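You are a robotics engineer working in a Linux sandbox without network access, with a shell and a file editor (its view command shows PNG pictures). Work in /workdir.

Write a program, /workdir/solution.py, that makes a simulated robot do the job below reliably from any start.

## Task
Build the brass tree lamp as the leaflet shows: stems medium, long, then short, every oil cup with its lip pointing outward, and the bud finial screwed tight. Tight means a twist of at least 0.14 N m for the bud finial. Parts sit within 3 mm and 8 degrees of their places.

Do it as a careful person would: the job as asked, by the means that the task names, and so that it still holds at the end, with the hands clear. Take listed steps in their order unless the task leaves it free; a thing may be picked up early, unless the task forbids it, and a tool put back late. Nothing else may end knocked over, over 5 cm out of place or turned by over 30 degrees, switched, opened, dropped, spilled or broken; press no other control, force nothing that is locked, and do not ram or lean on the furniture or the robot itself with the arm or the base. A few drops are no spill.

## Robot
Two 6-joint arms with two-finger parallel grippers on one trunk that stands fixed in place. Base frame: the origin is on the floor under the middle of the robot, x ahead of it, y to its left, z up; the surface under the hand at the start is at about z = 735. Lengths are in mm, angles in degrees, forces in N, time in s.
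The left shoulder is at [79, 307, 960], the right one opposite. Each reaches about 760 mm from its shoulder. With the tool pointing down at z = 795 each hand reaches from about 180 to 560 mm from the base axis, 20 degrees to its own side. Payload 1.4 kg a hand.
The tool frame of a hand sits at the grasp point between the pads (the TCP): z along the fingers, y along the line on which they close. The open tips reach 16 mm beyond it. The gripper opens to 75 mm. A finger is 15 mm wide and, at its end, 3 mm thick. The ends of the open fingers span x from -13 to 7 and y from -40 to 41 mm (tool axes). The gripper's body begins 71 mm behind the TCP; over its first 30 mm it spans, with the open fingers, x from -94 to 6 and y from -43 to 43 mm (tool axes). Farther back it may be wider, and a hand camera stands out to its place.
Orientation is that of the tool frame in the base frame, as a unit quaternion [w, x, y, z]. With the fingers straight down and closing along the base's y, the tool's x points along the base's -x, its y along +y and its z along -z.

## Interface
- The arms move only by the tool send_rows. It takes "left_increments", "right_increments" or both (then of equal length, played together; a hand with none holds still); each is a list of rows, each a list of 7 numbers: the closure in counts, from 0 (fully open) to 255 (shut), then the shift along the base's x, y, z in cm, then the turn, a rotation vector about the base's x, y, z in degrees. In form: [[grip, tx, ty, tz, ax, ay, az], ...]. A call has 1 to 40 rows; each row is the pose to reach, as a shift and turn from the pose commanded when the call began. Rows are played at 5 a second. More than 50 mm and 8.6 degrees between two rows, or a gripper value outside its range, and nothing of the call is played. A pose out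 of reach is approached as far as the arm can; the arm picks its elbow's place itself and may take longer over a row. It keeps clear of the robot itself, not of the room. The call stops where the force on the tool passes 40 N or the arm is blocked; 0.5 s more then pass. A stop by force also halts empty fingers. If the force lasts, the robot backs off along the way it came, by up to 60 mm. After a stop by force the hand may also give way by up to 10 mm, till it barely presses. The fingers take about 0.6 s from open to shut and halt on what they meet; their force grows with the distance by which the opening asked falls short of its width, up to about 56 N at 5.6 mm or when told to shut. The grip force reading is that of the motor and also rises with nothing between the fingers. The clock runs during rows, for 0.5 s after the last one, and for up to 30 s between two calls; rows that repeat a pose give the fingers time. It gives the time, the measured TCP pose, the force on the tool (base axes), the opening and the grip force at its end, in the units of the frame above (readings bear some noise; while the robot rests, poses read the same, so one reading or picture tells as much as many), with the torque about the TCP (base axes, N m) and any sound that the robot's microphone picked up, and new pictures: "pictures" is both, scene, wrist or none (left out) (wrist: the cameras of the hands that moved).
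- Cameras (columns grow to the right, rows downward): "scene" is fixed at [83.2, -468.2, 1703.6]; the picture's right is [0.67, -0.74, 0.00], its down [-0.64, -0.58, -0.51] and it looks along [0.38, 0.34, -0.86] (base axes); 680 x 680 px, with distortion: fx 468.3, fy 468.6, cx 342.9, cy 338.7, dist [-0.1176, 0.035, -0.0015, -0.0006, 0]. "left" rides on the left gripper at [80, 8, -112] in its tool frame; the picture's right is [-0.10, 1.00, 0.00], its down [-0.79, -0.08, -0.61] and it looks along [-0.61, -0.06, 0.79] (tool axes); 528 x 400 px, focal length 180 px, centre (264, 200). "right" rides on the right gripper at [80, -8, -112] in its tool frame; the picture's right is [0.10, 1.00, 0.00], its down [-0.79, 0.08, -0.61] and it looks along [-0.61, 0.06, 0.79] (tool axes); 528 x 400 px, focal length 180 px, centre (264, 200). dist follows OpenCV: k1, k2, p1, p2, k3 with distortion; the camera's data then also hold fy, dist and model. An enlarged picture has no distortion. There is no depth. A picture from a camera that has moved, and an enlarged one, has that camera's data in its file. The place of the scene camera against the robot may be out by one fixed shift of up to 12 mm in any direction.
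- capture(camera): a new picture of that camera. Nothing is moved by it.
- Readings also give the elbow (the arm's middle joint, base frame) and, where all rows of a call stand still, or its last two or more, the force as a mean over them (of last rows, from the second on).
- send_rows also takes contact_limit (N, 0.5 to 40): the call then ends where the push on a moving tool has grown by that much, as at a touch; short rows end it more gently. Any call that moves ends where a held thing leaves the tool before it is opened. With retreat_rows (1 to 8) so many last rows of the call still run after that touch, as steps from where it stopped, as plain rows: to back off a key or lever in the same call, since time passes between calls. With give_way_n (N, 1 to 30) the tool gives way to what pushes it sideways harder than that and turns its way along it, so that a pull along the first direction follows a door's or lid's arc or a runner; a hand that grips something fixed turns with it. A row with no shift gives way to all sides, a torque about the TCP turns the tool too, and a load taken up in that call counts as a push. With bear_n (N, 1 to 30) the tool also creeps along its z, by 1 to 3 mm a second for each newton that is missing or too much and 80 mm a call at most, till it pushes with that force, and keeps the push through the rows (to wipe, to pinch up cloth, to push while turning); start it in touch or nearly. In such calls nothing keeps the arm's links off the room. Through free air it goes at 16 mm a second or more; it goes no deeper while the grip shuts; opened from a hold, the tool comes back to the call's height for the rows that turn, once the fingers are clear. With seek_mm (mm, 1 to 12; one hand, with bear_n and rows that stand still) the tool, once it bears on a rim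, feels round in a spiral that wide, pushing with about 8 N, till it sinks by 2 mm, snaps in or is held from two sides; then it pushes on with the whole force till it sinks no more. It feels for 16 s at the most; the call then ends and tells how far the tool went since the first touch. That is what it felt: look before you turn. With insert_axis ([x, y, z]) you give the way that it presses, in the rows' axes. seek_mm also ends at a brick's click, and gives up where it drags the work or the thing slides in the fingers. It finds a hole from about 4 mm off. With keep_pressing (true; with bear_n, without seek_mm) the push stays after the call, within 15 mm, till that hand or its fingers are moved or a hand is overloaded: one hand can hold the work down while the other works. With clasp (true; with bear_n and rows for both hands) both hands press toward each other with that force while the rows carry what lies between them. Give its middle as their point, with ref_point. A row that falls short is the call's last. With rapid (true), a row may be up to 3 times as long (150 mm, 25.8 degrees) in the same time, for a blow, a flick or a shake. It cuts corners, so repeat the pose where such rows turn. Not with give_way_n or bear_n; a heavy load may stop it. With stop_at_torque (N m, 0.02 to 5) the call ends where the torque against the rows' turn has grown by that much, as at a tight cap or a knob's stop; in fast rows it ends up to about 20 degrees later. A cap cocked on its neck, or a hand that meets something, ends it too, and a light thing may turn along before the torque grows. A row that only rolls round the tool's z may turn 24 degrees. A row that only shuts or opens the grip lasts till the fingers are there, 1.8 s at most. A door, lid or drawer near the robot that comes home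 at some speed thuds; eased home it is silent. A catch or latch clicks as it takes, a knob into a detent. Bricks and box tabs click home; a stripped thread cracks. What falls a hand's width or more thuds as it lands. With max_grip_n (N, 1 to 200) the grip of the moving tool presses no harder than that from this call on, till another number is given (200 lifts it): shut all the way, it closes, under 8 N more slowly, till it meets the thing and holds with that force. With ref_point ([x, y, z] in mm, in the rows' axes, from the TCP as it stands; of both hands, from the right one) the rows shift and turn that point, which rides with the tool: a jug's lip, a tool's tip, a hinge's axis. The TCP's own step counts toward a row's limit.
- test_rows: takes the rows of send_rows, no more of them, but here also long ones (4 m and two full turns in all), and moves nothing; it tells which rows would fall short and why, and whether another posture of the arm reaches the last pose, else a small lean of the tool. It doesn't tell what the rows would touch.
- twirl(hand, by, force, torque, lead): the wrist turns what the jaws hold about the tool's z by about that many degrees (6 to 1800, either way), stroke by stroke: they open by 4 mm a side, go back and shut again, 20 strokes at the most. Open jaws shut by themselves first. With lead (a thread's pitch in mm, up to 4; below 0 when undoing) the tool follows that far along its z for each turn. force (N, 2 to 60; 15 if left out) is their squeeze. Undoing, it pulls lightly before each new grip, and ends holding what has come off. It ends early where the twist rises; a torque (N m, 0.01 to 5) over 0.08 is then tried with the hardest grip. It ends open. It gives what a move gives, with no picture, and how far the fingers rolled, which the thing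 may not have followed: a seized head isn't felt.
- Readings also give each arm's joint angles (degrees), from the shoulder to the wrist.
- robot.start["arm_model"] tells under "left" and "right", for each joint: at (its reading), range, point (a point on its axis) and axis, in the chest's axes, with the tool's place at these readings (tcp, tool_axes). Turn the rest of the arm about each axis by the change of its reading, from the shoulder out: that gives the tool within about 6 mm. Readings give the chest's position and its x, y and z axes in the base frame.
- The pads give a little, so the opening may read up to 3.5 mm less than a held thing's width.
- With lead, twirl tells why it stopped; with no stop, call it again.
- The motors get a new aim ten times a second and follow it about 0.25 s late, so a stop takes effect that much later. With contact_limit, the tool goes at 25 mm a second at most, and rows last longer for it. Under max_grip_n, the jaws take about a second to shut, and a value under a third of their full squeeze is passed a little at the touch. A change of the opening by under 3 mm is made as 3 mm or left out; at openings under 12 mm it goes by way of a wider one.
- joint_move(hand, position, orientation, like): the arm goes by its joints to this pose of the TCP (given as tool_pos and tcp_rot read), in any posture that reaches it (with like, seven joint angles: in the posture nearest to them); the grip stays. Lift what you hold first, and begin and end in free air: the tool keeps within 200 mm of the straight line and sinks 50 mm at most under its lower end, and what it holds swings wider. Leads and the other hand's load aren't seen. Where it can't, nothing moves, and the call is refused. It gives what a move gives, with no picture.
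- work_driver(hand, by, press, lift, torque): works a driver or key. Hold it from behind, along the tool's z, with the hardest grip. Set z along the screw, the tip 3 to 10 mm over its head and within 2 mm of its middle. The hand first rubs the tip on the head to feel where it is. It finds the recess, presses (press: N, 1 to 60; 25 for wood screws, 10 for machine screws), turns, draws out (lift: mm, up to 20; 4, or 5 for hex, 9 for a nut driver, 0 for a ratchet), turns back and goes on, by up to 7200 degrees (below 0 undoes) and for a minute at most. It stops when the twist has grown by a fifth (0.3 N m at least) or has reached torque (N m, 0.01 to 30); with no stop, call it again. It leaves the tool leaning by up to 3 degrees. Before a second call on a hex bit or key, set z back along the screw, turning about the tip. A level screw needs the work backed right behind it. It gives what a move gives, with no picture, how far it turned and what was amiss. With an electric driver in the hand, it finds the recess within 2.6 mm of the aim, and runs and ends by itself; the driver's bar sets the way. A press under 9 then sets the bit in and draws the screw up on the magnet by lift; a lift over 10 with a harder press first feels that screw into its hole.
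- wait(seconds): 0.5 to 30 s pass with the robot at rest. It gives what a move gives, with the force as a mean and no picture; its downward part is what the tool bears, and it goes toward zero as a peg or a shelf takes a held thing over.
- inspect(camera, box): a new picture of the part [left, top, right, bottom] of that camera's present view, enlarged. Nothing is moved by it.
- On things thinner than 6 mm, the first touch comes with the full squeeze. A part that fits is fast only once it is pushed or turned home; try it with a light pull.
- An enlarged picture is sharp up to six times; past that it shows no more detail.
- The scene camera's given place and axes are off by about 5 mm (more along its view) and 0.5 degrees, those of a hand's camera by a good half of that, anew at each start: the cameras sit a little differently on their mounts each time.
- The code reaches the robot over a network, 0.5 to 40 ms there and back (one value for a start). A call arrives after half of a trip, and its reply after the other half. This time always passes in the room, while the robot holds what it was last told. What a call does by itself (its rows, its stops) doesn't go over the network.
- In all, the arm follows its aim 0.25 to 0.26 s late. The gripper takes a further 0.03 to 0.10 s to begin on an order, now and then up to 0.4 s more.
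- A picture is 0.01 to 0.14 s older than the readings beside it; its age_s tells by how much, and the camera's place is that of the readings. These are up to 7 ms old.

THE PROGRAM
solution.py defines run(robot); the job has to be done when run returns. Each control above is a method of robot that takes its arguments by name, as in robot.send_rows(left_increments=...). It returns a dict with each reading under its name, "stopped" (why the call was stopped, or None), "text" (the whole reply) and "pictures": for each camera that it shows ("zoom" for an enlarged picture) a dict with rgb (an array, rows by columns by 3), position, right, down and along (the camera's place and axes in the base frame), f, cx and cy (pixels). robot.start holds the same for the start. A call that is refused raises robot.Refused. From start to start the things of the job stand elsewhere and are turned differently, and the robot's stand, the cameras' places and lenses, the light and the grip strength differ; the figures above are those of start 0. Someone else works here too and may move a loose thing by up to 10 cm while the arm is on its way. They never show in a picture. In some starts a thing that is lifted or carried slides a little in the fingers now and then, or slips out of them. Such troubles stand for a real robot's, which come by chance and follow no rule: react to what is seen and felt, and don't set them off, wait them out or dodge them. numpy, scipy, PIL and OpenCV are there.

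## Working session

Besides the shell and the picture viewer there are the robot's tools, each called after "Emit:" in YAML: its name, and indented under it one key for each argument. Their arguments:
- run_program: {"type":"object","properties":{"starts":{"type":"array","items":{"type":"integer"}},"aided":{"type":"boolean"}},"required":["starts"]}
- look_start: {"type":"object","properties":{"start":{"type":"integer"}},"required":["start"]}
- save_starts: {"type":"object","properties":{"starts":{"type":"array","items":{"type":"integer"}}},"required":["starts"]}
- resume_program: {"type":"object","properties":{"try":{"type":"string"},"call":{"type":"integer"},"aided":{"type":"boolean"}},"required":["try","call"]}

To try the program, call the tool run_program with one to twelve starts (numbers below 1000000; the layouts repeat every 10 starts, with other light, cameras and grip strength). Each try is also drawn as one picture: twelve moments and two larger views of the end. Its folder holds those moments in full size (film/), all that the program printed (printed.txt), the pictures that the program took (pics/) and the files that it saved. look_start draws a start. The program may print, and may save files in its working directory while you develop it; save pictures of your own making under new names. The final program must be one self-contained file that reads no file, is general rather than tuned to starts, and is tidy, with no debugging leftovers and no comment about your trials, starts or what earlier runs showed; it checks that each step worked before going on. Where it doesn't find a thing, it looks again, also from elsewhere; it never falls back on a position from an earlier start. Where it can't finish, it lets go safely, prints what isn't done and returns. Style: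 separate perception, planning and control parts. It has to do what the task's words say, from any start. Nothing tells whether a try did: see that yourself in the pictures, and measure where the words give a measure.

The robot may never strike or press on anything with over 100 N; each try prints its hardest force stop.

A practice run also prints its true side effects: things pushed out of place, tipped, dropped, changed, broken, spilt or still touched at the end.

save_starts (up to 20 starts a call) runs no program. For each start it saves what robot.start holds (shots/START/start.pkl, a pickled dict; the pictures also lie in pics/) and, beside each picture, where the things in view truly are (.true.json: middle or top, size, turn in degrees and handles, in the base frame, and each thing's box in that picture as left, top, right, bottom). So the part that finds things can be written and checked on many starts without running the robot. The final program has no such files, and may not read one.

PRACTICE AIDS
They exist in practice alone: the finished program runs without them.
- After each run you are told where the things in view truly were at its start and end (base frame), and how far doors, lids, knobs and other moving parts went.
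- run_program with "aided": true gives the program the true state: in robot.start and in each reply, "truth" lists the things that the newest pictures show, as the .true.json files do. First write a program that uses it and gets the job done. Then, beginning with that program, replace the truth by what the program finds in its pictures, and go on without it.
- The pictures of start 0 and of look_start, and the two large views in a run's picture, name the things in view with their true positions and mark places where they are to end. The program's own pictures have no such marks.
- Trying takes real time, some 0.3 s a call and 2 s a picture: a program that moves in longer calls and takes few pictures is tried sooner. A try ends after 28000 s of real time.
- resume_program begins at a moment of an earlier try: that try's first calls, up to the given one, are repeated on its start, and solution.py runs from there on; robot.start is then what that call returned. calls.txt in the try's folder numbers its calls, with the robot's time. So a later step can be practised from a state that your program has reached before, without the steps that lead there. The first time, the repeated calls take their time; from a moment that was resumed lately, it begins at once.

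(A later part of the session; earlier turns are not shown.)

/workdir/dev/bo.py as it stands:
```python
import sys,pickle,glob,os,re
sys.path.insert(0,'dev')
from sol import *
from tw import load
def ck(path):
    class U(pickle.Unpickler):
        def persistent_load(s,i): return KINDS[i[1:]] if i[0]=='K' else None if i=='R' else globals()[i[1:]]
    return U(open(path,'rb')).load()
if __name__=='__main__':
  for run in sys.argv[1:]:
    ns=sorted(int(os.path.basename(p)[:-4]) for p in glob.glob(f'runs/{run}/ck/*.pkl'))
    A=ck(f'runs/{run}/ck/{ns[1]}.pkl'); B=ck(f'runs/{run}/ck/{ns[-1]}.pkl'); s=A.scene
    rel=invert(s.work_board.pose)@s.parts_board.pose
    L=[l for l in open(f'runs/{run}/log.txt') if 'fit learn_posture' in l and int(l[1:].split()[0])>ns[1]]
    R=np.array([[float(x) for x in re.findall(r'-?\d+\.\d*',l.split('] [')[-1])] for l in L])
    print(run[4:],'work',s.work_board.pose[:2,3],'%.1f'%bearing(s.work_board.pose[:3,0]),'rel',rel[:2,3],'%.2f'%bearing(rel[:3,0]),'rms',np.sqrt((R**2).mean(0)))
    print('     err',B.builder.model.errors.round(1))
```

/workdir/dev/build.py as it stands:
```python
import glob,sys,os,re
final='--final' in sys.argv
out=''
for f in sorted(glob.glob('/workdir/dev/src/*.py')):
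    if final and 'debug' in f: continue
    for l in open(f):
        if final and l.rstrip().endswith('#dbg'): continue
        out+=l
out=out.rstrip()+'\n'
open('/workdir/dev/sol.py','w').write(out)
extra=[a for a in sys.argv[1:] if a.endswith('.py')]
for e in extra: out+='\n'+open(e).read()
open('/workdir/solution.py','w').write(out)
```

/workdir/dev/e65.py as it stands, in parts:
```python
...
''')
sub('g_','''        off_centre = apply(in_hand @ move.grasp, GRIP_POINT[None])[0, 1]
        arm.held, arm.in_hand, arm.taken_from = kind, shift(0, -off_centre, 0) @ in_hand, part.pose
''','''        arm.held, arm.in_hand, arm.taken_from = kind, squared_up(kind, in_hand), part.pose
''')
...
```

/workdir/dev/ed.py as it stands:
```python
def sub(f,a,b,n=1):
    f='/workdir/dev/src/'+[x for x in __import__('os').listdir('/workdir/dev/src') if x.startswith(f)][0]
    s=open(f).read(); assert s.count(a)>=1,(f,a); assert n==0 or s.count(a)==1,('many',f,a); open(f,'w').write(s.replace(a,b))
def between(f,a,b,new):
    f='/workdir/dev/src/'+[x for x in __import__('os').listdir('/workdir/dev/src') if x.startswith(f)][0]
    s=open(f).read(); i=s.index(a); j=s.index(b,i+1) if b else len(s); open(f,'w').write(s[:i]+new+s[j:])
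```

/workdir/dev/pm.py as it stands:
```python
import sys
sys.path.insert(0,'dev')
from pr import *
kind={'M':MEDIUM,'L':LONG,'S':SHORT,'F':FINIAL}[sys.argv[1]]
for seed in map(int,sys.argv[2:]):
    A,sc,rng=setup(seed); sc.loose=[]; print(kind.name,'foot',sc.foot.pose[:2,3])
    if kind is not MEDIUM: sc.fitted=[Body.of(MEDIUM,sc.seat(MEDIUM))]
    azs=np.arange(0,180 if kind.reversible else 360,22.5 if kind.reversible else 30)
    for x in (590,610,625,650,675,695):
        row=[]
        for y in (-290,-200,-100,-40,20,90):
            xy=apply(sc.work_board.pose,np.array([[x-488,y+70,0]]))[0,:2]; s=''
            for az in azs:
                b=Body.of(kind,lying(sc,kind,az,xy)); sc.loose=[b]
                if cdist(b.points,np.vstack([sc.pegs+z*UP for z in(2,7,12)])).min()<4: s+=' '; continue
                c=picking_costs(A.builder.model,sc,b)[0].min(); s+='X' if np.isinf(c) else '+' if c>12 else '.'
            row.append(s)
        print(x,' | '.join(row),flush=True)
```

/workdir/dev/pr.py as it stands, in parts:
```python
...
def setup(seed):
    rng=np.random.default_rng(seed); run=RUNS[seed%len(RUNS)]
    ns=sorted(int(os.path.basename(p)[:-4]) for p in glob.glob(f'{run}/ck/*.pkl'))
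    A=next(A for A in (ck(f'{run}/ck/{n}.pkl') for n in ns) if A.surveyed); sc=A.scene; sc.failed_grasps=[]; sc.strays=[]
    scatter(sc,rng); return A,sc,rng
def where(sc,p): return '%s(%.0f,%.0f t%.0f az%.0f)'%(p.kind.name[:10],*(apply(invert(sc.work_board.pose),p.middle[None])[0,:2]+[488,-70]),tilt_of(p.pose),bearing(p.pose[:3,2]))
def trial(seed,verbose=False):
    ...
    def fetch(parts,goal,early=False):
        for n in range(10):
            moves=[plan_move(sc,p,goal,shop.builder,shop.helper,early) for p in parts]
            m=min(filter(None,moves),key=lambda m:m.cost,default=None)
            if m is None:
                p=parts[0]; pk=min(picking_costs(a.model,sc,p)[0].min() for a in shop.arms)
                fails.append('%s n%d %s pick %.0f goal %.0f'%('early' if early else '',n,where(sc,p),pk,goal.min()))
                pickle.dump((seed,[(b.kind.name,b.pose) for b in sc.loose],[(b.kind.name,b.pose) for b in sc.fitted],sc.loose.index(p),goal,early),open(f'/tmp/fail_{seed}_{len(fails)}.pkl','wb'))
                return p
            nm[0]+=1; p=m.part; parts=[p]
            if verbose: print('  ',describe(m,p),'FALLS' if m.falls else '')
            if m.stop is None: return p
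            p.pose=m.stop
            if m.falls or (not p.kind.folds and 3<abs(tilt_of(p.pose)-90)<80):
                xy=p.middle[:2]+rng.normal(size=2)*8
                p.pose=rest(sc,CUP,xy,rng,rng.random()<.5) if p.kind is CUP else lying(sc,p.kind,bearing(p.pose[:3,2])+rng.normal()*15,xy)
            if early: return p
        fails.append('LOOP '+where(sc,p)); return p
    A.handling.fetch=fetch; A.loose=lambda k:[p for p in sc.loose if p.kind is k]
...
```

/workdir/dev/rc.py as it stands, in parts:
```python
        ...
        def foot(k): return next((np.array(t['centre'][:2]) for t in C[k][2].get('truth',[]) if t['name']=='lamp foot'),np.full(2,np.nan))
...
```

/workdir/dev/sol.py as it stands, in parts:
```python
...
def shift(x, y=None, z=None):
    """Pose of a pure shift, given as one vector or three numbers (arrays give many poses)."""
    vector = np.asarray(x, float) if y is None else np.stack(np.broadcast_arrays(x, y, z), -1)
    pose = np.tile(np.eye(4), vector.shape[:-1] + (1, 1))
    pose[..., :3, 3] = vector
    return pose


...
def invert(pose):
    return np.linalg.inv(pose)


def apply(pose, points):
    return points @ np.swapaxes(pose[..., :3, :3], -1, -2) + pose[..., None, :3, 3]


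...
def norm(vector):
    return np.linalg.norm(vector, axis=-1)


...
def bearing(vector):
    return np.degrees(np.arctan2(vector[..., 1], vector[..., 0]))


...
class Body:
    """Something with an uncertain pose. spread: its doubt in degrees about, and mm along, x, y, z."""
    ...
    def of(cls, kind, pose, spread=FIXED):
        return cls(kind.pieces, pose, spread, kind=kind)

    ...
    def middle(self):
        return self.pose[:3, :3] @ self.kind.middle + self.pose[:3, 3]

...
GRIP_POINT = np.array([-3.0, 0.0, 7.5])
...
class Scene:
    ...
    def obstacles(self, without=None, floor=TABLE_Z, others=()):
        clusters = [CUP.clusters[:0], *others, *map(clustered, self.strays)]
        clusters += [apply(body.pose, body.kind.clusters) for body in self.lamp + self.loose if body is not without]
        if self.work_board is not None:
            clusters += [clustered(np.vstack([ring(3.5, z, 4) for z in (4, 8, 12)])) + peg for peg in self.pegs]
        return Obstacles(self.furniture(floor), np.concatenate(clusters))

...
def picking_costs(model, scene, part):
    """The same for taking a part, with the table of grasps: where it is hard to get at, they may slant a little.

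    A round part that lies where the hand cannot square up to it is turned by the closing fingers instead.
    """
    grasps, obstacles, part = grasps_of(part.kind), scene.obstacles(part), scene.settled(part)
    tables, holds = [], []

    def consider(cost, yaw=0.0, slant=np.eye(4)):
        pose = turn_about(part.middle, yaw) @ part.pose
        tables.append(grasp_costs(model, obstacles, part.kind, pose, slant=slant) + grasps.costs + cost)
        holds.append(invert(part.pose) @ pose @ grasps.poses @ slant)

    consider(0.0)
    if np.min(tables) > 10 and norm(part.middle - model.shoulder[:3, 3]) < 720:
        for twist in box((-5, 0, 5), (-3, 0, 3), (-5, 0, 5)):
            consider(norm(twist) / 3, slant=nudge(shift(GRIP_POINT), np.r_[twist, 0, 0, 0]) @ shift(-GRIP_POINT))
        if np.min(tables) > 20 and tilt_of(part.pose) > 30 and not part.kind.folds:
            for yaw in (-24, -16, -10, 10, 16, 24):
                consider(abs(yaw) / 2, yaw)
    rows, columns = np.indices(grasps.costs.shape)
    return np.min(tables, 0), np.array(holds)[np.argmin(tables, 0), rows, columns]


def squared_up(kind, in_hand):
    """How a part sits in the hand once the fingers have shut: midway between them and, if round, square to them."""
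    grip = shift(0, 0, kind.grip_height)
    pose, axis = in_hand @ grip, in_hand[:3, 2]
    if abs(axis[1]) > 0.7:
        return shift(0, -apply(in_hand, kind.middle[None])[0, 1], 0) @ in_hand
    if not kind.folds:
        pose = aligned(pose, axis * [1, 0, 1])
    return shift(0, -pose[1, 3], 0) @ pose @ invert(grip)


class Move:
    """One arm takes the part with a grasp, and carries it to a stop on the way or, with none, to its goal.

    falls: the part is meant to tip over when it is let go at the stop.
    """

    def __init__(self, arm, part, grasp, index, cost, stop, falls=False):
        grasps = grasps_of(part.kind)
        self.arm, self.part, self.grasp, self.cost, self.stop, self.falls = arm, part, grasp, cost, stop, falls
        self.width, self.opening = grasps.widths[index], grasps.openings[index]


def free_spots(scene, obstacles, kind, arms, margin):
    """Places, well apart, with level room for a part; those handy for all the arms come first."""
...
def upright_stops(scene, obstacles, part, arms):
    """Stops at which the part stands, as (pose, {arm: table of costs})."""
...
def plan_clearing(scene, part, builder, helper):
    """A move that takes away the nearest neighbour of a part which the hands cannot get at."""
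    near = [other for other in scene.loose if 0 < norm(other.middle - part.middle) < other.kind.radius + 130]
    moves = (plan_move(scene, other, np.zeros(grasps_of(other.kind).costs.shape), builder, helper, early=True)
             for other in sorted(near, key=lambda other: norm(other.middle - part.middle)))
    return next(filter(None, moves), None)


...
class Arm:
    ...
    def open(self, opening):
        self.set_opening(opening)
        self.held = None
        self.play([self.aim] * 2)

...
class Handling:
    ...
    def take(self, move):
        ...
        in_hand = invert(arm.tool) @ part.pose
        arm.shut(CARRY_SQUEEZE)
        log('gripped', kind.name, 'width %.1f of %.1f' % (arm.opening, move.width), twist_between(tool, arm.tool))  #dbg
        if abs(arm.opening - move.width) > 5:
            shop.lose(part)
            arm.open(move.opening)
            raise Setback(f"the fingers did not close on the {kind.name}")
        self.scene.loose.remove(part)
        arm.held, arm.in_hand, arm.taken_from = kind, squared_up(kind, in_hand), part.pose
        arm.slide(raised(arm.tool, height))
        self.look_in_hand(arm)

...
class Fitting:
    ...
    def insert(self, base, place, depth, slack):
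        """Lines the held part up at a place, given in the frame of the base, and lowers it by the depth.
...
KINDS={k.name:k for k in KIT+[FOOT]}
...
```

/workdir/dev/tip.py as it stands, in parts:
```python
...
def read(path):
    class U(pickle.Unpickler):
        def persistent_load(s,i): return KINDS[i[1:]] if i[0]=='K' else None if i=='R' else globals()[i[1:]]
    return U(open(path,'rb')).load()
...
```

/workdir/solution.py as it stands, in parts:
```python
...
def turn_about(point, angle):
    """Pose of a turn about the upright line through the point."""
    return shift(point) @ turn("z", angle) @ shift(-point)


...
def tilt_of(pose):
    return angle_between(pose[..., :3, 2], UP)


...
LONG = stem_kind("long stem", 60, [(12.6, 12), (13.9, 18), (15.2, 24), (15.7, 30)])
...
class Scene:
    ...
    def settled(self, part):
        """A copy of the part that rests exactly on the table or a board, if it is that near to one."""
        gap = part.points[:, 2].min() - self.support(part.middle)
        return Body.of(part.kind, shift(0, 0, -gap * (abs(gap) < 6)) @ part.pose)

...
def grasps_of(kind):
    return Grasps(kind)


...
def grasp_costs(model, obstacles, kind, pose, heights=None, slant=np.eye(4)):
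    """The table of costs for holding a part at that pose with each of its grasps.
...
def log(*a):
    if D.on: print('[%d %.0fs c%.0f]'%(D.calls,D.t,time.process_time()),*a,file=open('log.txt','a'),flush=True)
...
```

```bash
cd /workdir && cat > dev/e66.py <<'E'
from ed import *
between('d_','def squared_up','class Move:','')
sub('d_','A round part that lies where the hand cannot square up to it is turned by the closing fingers instead.','A round part that lies where the hand cannot square up to it is taken askew.')
sub('g_','''        arm.held, arm.in_hand, arm.taken_from = kind, squared_up(kind, in_hand), part.pose
''','''        off_centre = apply(in_hand @ move.grasp, GRIP_POINT[None])[0, 1]
        arm.held, arm.in_hand, arm.taken_from = kind, shift(0, -off_centre, 0) @ in_hand, part.pose
''')
E
cd dev && python3 e66.py && cd .. && python3 dev/build.py; (timeout 575 python3 dev/pr.py 60 100 > /tmp/a.txt 2>&1 &) ; timeout 575 python3 dev/pr.py 100 140 > /tmp/b.txt 2>&1; cat /tmp/a.txt /tmp/b.txt | grep -c moves;  cat /tmp/a.txt /tmp/b.txt | grep -v "s $"; cat dev/mock.py | head -120
```

```text
74
77 fy -208 21 moves 14s [' n0 four-armed(494,519 t0 az0) pick 3 goal 3']
105 fy -260 22 moves 12s [' n0 four-armed(576,489 t0 az0) pick 4 goal 3']
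"""Local stand-in for the robot: kinematics with errors + flat renderer. usage: mock.py layout [seed] [move] [slip]"""
import sys,os,runpy,pickle,json,time,traceback
os.environ['OMP_NUM_THREADS']='1'
sys.path.insert(0,'/workdir/dev')
import io,contextlib
with contextlib.redirect_stdout(io.StringIO()):
    from p1 import *
class Refused(Exception): pass
class Mock:
    Refused=Refused
    def __init__(s,layout,seed,flags):
        s.rng=rng=np.random.default_rng(seed); s.flags=flags; st=pickle.load(open(f'/workdir/shots/{layout}/start.pkl','rb')); s.sc=scene_of(layout,rng); s.t=0; s.A={}
        while sum(b.kind is CUP for b in s.sc.loose)<7:
            p=s.sc.parts_board.pose[:3,3]+[rng.uniform(-80,80),rng.uniform(0,140),0]
            if min(norm(b.middle[:2]-p[:2])-b.kind.radius for b in s.sc.loose)>40: s.sc.loose.append(Body.of(CUP,shift(p)@turn('z',rng.uniform(0,360))))
        s.parts=s.sc.loose
        for side in('left','right'):
            a=A(side); a.cmd=pread(side,st); a.mount=invert(a.cmd)@cam_pose(st['pictures'][side]); a.model.mount=nudge(a.mount,rng.normal(size=6)*[.2,.2,.2,2.3,1.5,1.8])
            a.model._use(rng.normal(size=18)*([.4]*3+[7]*3+[1.7]*6+[0]*6)); a.q=a.model.read_joints(a.cmd); a.open=75.; a.held=None; s.A[side]=a
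        s.start={**s.read(),'arm_model':st['arm_model'],'chest position':st['chest position'],'pictures':{k:s.shot(k) for k in s.A},'truth':[]}
    def read(s,stopped=None):
        r={'time':s.t,'stopped':stopped,'text':''}
        for k,a in s.A.items():
            P=a.model.read_pose(a.q); r[k+'_tool_pos']=list(P[:3,3]+s.rng.normal(size=3)*.1); r[k+'_tcp_rot']=list(np.roll(Rotation.from_matrix(P[:3,:3]).as_quat(),1))
            r[k+'_gripper_width']=a.open; r[k+'_contact_force']=list(s.rng.normal(size=3)); r[k+'_moment']=list(s.rng.normal(size=3)*.03); r[k+'_finger_force']=0.
        return r
    def shot(s,side,b=(0,0,528,400)):
        a=s.A[side]; k=528/(b[2]-b[0]); f=179.8*k; c=(np.array([264,200])-b[:2])*k; C=a.model.camera(a.q); im=np.empty((800,1056,3),np.uint8); im[:]=(120,150,190); L=[]
        def add(P,col,bias=0):
            l=apply(invert(C),P)
            if l[:,2].max()<12: return
            if l[:,2].min()<12:
                i,j=np.nonzero((l[:,2]>12)[:,None]&(l[:,2]<=12)[None]); t=((12-l[i,2])/(l[j,2]-l[i,2]))[:,None]; l=np.vstack([l[l[:,2]>12],l[i]*(1-t)+l[j]*t])
            L.append((norm(l.mean(0))+bias,cv2.convexHull((((c+f*l[:,:2]/l[:,2:])*2-.5)*16).round().astype(np.int32)),col))
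        for bd in s.sc.boards: add(apply(bd.pose,bd.pieces[0]),(70,110,75),1e4)
        for bd in [s.sc.foot]+s.parts:
            n0=len(L)
            for p in bd.pieces: add(apply(bd.pose,p),(120,100,30) if bd.kind is CUP else (200,160,50))
            if bd.kind is CUP and len(L)>n0 and (C[:3,3]-bd.pose[:3,3])@bd.pose[:3,2]>24:
                d=min(x[0] for x in L[n0:]); n1=len(L)
                for p in CUP_TOP: add(apply(bd.pose,p),(215,170,60))
                for p in CUP_MOUTH: add(apply(bd.pose,p),(110,85,25))
                for p in WICK: add(apply(bd.pose,p),(235,230,220))
                L[n1:]=[(d-.01-1e-4*i,)+x[1:] for i,x in enumerate(L[n1:])]
        for o in s.A.values():
            T=o.model.tool(o.q)
            for F in finger_poses(o.open):
                for p in FINGER_PIECES: add(apply(T@F,p),(45,45,45),-100*(o is a))
            for p in HAND_PIECES: add(apply(T,p),(45,45,45))
        for _,h,col in sorted(L,key=lambda x:-x[0]): cv2.fillConvexPoly(im,h,col,shift=4)
        R=a.model.read_pose(a.q)@a.mount
        return dict(rgb=cv2.GaussianBlur(cv2.resize(im,(528,400),interpolation=cv2.INTER_AREA),(0,0),.6),f=f,cx=c[0],cy=c[1],position=list(R[:3,3]),right=list(R[:3,0]),down=list(R[:3,1]),along=list(R[:3,2]))
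    def capture(s,camera): return {'text':'','pictures':{camera:s.shot(camera)}}
    def inspect(s,camera,box):
        assert 0<=box[0]<box[2]<=528 and 0<=box[1]<box[3]<=400,box
        return {'text':'','pictures':{'zoom':s.shot(camera,np.array(box))}}
    def wait(s,seconds): s.t+=seconds; return s.read()
    def settle(s,b):
        P=b.pose
        if b.kind.reversible and P[2,2]<-.7: P=P@shift(b.kind.middle)@turn('y',180)@shift(-b.kind.middle)
        foot=s.sc.foot.pose[:3,3]; up=aligned(P,UP)
        if norm(P[:2,3]-foot[:2])<4 and tilt_of(P)<10:
            z=787+sum(o.kind.height for o in s.parts if o is not b and norm(o.pose[:2,3]-foot[:2])<1)
            if b.kind is FINIAL: z=max(z,min(P[2,3]+.3,975))
            print('   MOCK on rod',b.kind.name,'off',P[:3,3]-[*foot[:2],z],'tilt %.1f yaw %.0f'%(tilt_of(P),bearing(P[:3,0]))); b.pose=make_pose(up[:3,:3],[*foot[:2],z]); return
        for o in s.parts:
            for S in sockets_of(o):
                if b.kind is CUP and norm(S[:2,3]-P[:2,3])<4: print('   MOCK in socket',twist_between(S,P)); b.pose=make_pose(up[:3,:3],S[:3,3]); return
        if tilt_of(P)<20: P=up
        dz=s.sc.support(b.middle)-apply(P,b.kind.corners)[:,2].min(); b.pose=shift(0,0,dz)@P; print('   MOCK set down',b.kind.name,b.middle,'fall %.1f'%-dz)
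    def send_rows(s,pictures=None,**kw):
        (key,rows),=[(k,v) for k,v in kw.items() if k.endswith('increments')]; a=s.A[key.split('_')[0]]; assert 1<=len(rows)<=40; c0=prev=a.cmd; stopped=None
        for r in rows:
            assert 0<=r[0]<=255; P=nudge(c0,np.r_[r[4:],np.array(r[1:4])*10]); t=twist_between(prev,P); assert norm(t[:3])<=8.6 and norm(t[3:])<=50,t; prev=P
            q=a.model.read_joints(P); assert a.model.leeway(q)>-1.5,q; a.q=q; T=a.model.tool(q); want=75*(1-r[0]/255); s.t+=.2
            if a.held:
                a.held.pose=T@a.inh
                if want>a.open: b=a.held; a.held=None; s.settle(b)
                elif norm(a.held.middle[:2]-s.sc.foot.pose[:2,3])<8: pass
                elif 'slip' in s.flags and s.rng.random()<.02: a.inh=nudge(a.inh,s.rng.normal(size=6)*[0,4,0,2,0,2]); print('   MOCK slide')
                elif 'drop' in s.flags and s.rng.random()<.004: b=a.held; a.held=None; print('   MOCK DROP'); s.settle(b); stopped='the held thing left the tool'; a.open=0; break
            if not a.held:
                for b in s.parts if want<a.open else []:
                    l=apply(invert(T)@b.pose,b.kind.corners if b.kind is not CUP and not b.kind.reach else np.vstack(b.pieces[:2] if b.kind.reach else b.pieces[:-1])); m=(l[:,2]<16)&(l[:,0]<7)&(l[:,2]>-20)&(l[:,0]>-20)
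                    g=apply(invert(T)@b.pose,np.array([[0,0,b.kind.grip_height],b.kind.middle]))
                    if norm((g-GRIP_POINT)*[1,.6,1]).min()<7 and want<np.ptp(l[m,1]):
                        print('   MOCK grip',b.kind.name,g[0]-GRIP_POINT); a.held=b; a.inh=shift(0,-(l[m,1].max()+l[m,1].min())/2,0)@invert(T)@b.pose; want=np.ptp(l[m,1])-.5; break
                a.open=want
            sc=copy.copy(s.sc); sc.loose=[b for b in s.parts if b is not a.held and norm(apply(invert(T),b.middle[None])[0]-GRIP_POINT)>18]
            c=sc.obstacles().clearance(a.model.shells(q[None],a.open))[0]
            if c<0.3:
                sh=a.model.shells(q[None],a.open); ob=sc.obstacles()
                who=[('solid%d'%i,k) for i,so in enumerate(ob.solids) for k in range(len(sh)) if Obstacles([so],ob.clusters[:0]).clearance([sh[k]])[0]<.3]+[(b.kind.name,k) for b in sc.loose+[sc.foot] for k in range(len(sh)) if Obstacles([],apply(b.pose,b.kind.clusters)).clearance([sh[k]])[0]<.3]
                print('   MOCK COLLISION %.1f'%c,a.side,T[:3,3],'z',T[:3,2],who)
            if 'move' in s.flags:
                for b in s.parts:
                    if 130<norm(b.middle-T[:3,3])<170 and b.middle[2]<780 and not hasattr(b,'mv'):
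                        b.mv=1
                        for _ in range(20*(s.rng.random()<.3)):
                            p=b.middle+heading(s.rng.uniform(0,360))*s.rng.uniform(40,100)
                            if 330<p[0]<600 and abs(s.sc.edge_distance(p))>20 and p[1]<s.sc.parts_board.pose[1,3]+150 and min(norm(o.points[:,:2]-p[:2]).min() for o in s.parts+[s.sc.foot] if o is not b)>b.kind.radius+10: b.pose=shift(p-b.middle)@b.pose; print('   MOCK MOVED'); s.settle(b); break
        if 'stop_at_torque' in kw:
            s.strokes=getattr(s,'strokes',0)+1
            if s.strokes>19: stopped='the torque grew'
        elif getattr(s,'strokes',0)>19 and a.held and a.held.kind is FINIAL and len(rows)<3: a.q=a.model.read_joints(nudge(prev,np.r_[0,0,5.,0,0,0]))
        a.cmd=prev; s.t+=.5; a.q=a.q+s.rng.normal(size=6)*.06
        if a.held: a.held.pose=a.model.tool(a.q)@a.inh
        return s.read(stopped)
if __name__=='__main__':
    os.chdir('/workdir'); m=Mock(int(sys.argv[1]),int(sys.argv[2]) if len(sys.argv)>2 else 0,sys.argv[3:]); d='/tmp/mock'+sys.argv[1]; os.system(f'rm -rf {d}; mkdir -p {d}'); os.chdir(d)
    runpy.run_path('/workdir/solution.py')['run'](m); print('mock time',m.t,'cpu',time.process_time())
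```

```bash
cd /workdir && cat > dev/pf.py <<'E'
import sys
sys.path.insert(0,'dev')
from pr import *
def load(name):
    seed,loose,fitted,i,goal,early=pickle.load(open(f'/tmp/fail_{name}.pkl','rb'))
    A,sc,rng=setup(seed); sc.loose=[Body.of(KINDS[k],p) for k,p in loose]; sc.fitted=[Body.of(KINDS[k],p) for k,p in fitted]
    return A,sc,sc.loose[i],goal,early
if __name__=='__main__':
  for name in sys.argv[1:]:
    A,sc,p,goal,early=load(name); shop=A.shop
    print(name,[(b.kind.name[:3],*b.middle[:2].round().astype(int).tolist()) for b in sc.loose],sc.foot.pose[:2,3],sc.parts_board.pose[:2,3])
    print([picking_costs(a.model,sc,p)[0].min() for a in shop.arms])
    print(np.array(list(itertools.islice(free_spots(sc,sc.obstacles(p),p.kind,list(shop.arms),20),12))).round().tolist())
    for pose,t in upright_stops(sc,sc.obstacles(p),p,list(shop.arms)):
        if abs(bearing(pose[:3,0]))<1: print(pose[:3,3],[t[a].min() for a in shop.arms])
E
python3 dev/pf.py 77_1 105_1
```

```text
77_1 [('fou', 469, 311), ('thr', 481, -420), ('lon', 576, -327), ('sho', 537, -441), ('bud', 352, -559), ('oil', 379, 409), ('oil', 506, 407), ('oil', 455, 430), ('oil', 403, 217), ('oil', 377, 339), ('oil', 521, 283), ('oil', 512, 196)] [ 472.35 -208.33] [465.04 270.36]
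[np.float64(inf), np.float64(3.115834892973442)]
[]
105_1 [('fou', 574, 229), ('thr', 437, -417), ('lon', 634, -445), ('sho', 489, -538), ('bud', 280, -622), ('oil', 404, 308), ('oil', 511, 385), ('oil', 565, 355), ('oil', 403, 115), ('oil', 406, 198), ('oil', 500, 278), ('oil', 532, 162)] [ 476.47 -259.71] [486.59 219.72]
[np.float64(inf), np.float64(3.86951508041332)]
[]
```

```bash
cd /workdir && cat > dev/e67.py <<'E'
from ed import *
between('d_','''        return min((np.abs(apply(invert(board.pose), point[None])[0])''','    def support','''        gaps = np.array([np.abs(apply(invert(board.pose), point[None])[0]) - board.pieces[0].max(0)
                         for board in self.boards])[:, :2]
        return (norm(np.maximum(gaps, 0)) + np.minimum(gaps.max(1), 0)).min()

''')
E
cd dev && python3 e67.py && cd .. && python3 dev/build.py && python3 dev/pf.py 77_1 105_1 && python3 - <<'E'
s=open('dev/pr.py').read()
s=s.replace("""default=None)
            if m is None:""","""default=None)
            if m is None:
                m=plan_clearing(sc,parts[0],*shop.arms)
                if m: fails.append('(cleared %s for %s)'%(where(sc,m.part),where(sc,parts[0])))
            if m is None:""")
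s=s.replace("nm[0]+=1; p=m.part; parts=[p]","nm[0]+=1; p=m.part; own=p in parts; parts=[p] if own else parts")
s=s.replace("if early: return p","if early and own: return p")
s=s.replace("fails.append('LOOP '+where(sc,p)); return p","fails.append('LOOP '+where(sc,p)); return parts[0]")
open('dev/pr.py','w').write(s)
E
python3 dev/pr.py 77 78 v; python3 dev/pr.py 64 65 v
```

```text
77_1 [('fou', 469, 311), ('thr', 481, -420), ('lon', 576, -327), ('sho', 537, -441), ('bud', 352, -559), ('oil', 379, 409), ('oil', 506, 407), ('oil', 455, 430), ('oil', 403, 217), ('oil', 377, 339), ('oil', 521, 283), ('oil', 512, 196)] [ 472.35 -208.33] [465.04 270.36]
[np.float64(inf), np.float64(3.115834892973442)]
[[304.0, 0.0, 735.0]]
[304.     0.47 735.  ] [np.float64(0.8225697340577924), np.float64(0.8419136363656953)]
105_1 [('fou', 574, 229), ('thr', 437, -417), ('lon', 634, -445), ('sho', 489, -538), ('bud', 280, -622), ('oil', 404, 308), ('oil', 511, 385), ('oil', 565, 355), ('oil', 403, 115), ('oil', 406, 198), ('oil', 500, 278), ('oil', 532, 162)] [ 476.47 -259.71] [486.59 219.72]
[np.float64(inf), np.float64(3.86951508041332)]
[[292.0, -63.0, 735.0]]
[292.  -62.8 735. ] [np.float64(0.9474328669353251), np.float64(0.8397046842436583)]
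   medium stem(664,-382 t0) r c22 a=39 wp=39 az=-7 -> (292,14 t0) 
   medium stem(292,14 t0) r c13 a=56 wp=56 az=70 -> goal 
   bud finial(600,-277 t92) r c29 a=-60 wp=33 az=-269 -> (369,-539 t90) 
   four-armed crown(469,311 t0) l c50 a=0 wp=0 az=-20 -> (304,0 t0) 
   four-armed crown(304,0 t0) r c38 a=56 wp=56 az=60 -> goal 
   oil cup(512,196 t0) l c13 a=16 wp=16 az=4 -> (304,0 t0) 
   oil cup(304,0 t0) r c5 a=16 wp=16 az=80 -> goal 
   oil cup(403,217 t0) l c14 a=8 wp=8 az=-57 -> (376,0 t0) 
   oil cup(376,0 t0) r c5 a=16 wp=16 az=10 -> goal 
   oil cup(521,283 t0) l c13 a=16 wp=16 az=-27 -> (376,120 t0) 
   oil cup(376,120 t0) r c4 a=24 wp=24 az=20 -> goal 
   oil cup(377,339 t0) l c13 a=-8 wp=8 az=-88 -> (376,120 t0) 
   oil cup(376,120 t0) r c4 a=24 wp=24 az=30 -> goal 
   long stem(576,-327 t0) r c7 a=51 wp=51 az=62 -> goal 
   three-armed crown(481,-420 t0) r c9 a=24 wp=24 az=-32 -> goal 
   oil cup(379,409 t0) l c14 a=-8 wp=8 az=-24 -> (304,0 t0) 
   oil cup(304,0 t0) r c3 a=24 wp=24 az=80 -> goal 
   oil cup(506,407 t0) l c16 a=8 wp=8 az=-68 -> (304,0 t0) 
   oil cup(304,0 t0) r c5 a=32 wp=32 az=80 -> goal 
   oil cup(455,430 t0) l c17 a=-16 wp=16 az=-56 -> (376,120 t0) 
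   oil cup(376,120 t0) r c4 a=24 wp=24 az=60 -> goal 
   short stem(537,-441 t0) r c8 a=45 wp=45 az=-18 -> goal 
   bud finial(352,-559 t90) r c9 a=90 wp=0 az=-132 -> goal 
77 fy -208 23 moves 12s 
   medium stem(611,-385 t116) r c28 a=132 wp=29 az=31 -> (274,-626 t90) 
   medium stem(292,-613 t90) r c4 a=66 wp=24 az=37 -> goal 
   bud finial(609,-221 t84) r c21 a=-32 wp=52 az=-57 -> (292,14 t0) 
   four-armed crown(503,76 t0) r c15 a=57 wp=57 az=75 -> goal 
   oil cup(373,165 t0) l c14 a=16 wp=16 az=3 -> (304,-123 t0) 
   oil cup(304,-123 t0) r c5 a=16 wp=16 az=70 -> goal 
   oil cup(484,235 t0) l c14 a=16 wp=16 az=-49 -> (436,-3 t0) 
   oil cup(436,-3 t0) r c5 a=16 wp=16 az=10 -> goal 
   oil cup(532,292 t0) l c13 a=16 wp=16 az=-43 -> (304,-123 t0) 
   oil cup(304,-123 t0) r c4 a=24 wp=24 az=70 -> goal 
   oil cup(455,365 t0) l c14 a=-8 wp=8 az=-99 -> (388,141 t0) 
   oil cup(388,141 t0) r c4 a=24 wp=24 az=40 -> goal 
   long stem(604,-445 t98) r c23 a=126 END wp=41 az=-3 -> (281,-625 t90) 
   long stem(304,-606 t90) r c5 a=60 wp=30 az=39 -> goal 
   three-armed crown(446,-479 t0) r c9 a=51 wp=51 az=12 -> goal 
   oil cup(433,266 t0) l c14 a=0 wp=0 az=-12 -> (388,141 t0) 
   oil cup(388,141 t0) r c3 a=32 wp=32 az=40 -> goal 
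   oil cup(400,316 t0) l c14 a=-8 wp=8 az=18 -> (388,141 t0) 
   oil cup(388,141 t0) r c5 a=24 wp=24 az=50 -> goal 
   oil cup(541,363 t0) l c17 a=-16 wp=16 az=-102 -> (388,141 t0) 
   oil cup(388,141 t0) r c4 a=24 wp=24 az=60 -> goal 
   short stem(645,-475 t82) r c25 a=129 wp=47 az=26 -> (330,-582 t90) 
   short stem(340,-572 t90) r c9 a=-129 wp=39 az=-134 -> goal 
   bud finial(292,14 t0) r c7 a=45 wp=45 az=70 -> goal 
64 fy -259 24 moves 14s 
```

```bash
cd /workdir && cat dev/x8.py | head -20; cat > dev/x9.py <<'E'
_pc=picking_costs
def picking_costs(model, scene, part):
    if not (80<tilt_of(part.pose)<100 and not part.kind.folds and part.middle[0]>600 and len(scene.failed_grasps)<3): return _pc(model,scene,part)
    grasps, obstacles, part = grasps_of(part.kind), scene.obstacles(part), scene.settled(part)
    tables, holds = [], []
    for yaw in (-24,-16,16,24):
        pose = turn_about(part.middle, yaw) @ part.pose
        tables.append(grasp_costs(model, obstacles, part.kind, pose) + grasps.costs + 8)
        holds.append(invert(part.pose) @ pose @ grasps.poses)
    if not np.isfinite(np.min(tables)): return _pc(model,scene,part)
    rows, columns = np.indices(grasps.costs.shape)
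    log('HOOK askew',part.kind.name)
    return np.min(tables, 0), np.array(holds)[np.argmin(tables, 0), rows, columns]
_pm=plan_move
ONCE=[]
def plan_move(scene, part, goal_costs, builder, helper, early=False):
    if part.kind is LONG and not early and not ONCE:
        ONCE.append(1); log('HOOK blocked'); return None
    return _pm(scene, part, goal_costs, builder, helper, early)
E
python3 dev/build.py dev/x9.py && tail -3 solution.py
```

```text
# dev only: turns a cup upside down at some starts, and logs a look at all cups
START=int(os.getcwd().split('start')[-1]) if 'start' in os.getcwd() else -1
_stack=Assembly.stack
def upset(A):
    shop,scene=A.shop,A.scene; arm=shop.helper; best=None
    cups=[c for c in scene.loose if c.kind is CUP and tilt_of(c.pose)<10]
    for cup in cups[:4]:
        costs,holds=picking_costs(arm.model,scene,cup); obstacles=scene.obstacles(cup)
        spots=list(itertools.islice(free_spots(scene,obstacles,CUP,[arm],50),2))
        bests=[(row,column) for column in range(costs.shape[1]) for row in np.argsort(costs[:,column])[:2]]
        for index,spot,fall in itertools.product(bests,spots,(4,20,35)):
            if not np.isfinite(costs[index]): continue
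            grasp=holds[index]; att=tool_attitude(AROUND[::2,None],np.arange(-70,90,6.0)).reshape(-1,4,4)@invert(grasp); att=att[tilt_of(att)>112]
            if not len(att): continue
            poses=resting_at(CUP,att,spot+fall*UP)
            total=tool_costs(arm.model,obstacles,poses@grasp,np.full(len(poses),57.),[HOVER_Z])+4*(180-tilt_of(poses))+costs[index]+fall/2
            if np.isfinite(total.min()) and (best is None or total.min()<best.cost): best=Move(arm,cup,grasp,index,total.min(),poses[np.argmin(total)],True)
    log('UPSET',best and describe(best,best.part))
    A.handling.take(best); A.handling.set_down(arm,best.stop[None],True)
def stack(self,kind):
    if part.kind is LONG and not early and not ONCE:
        ONCE.append(1); log('HOOK blocked'); return None
    return _pm(scene, part, goal_costs, builder, helper, early)
```

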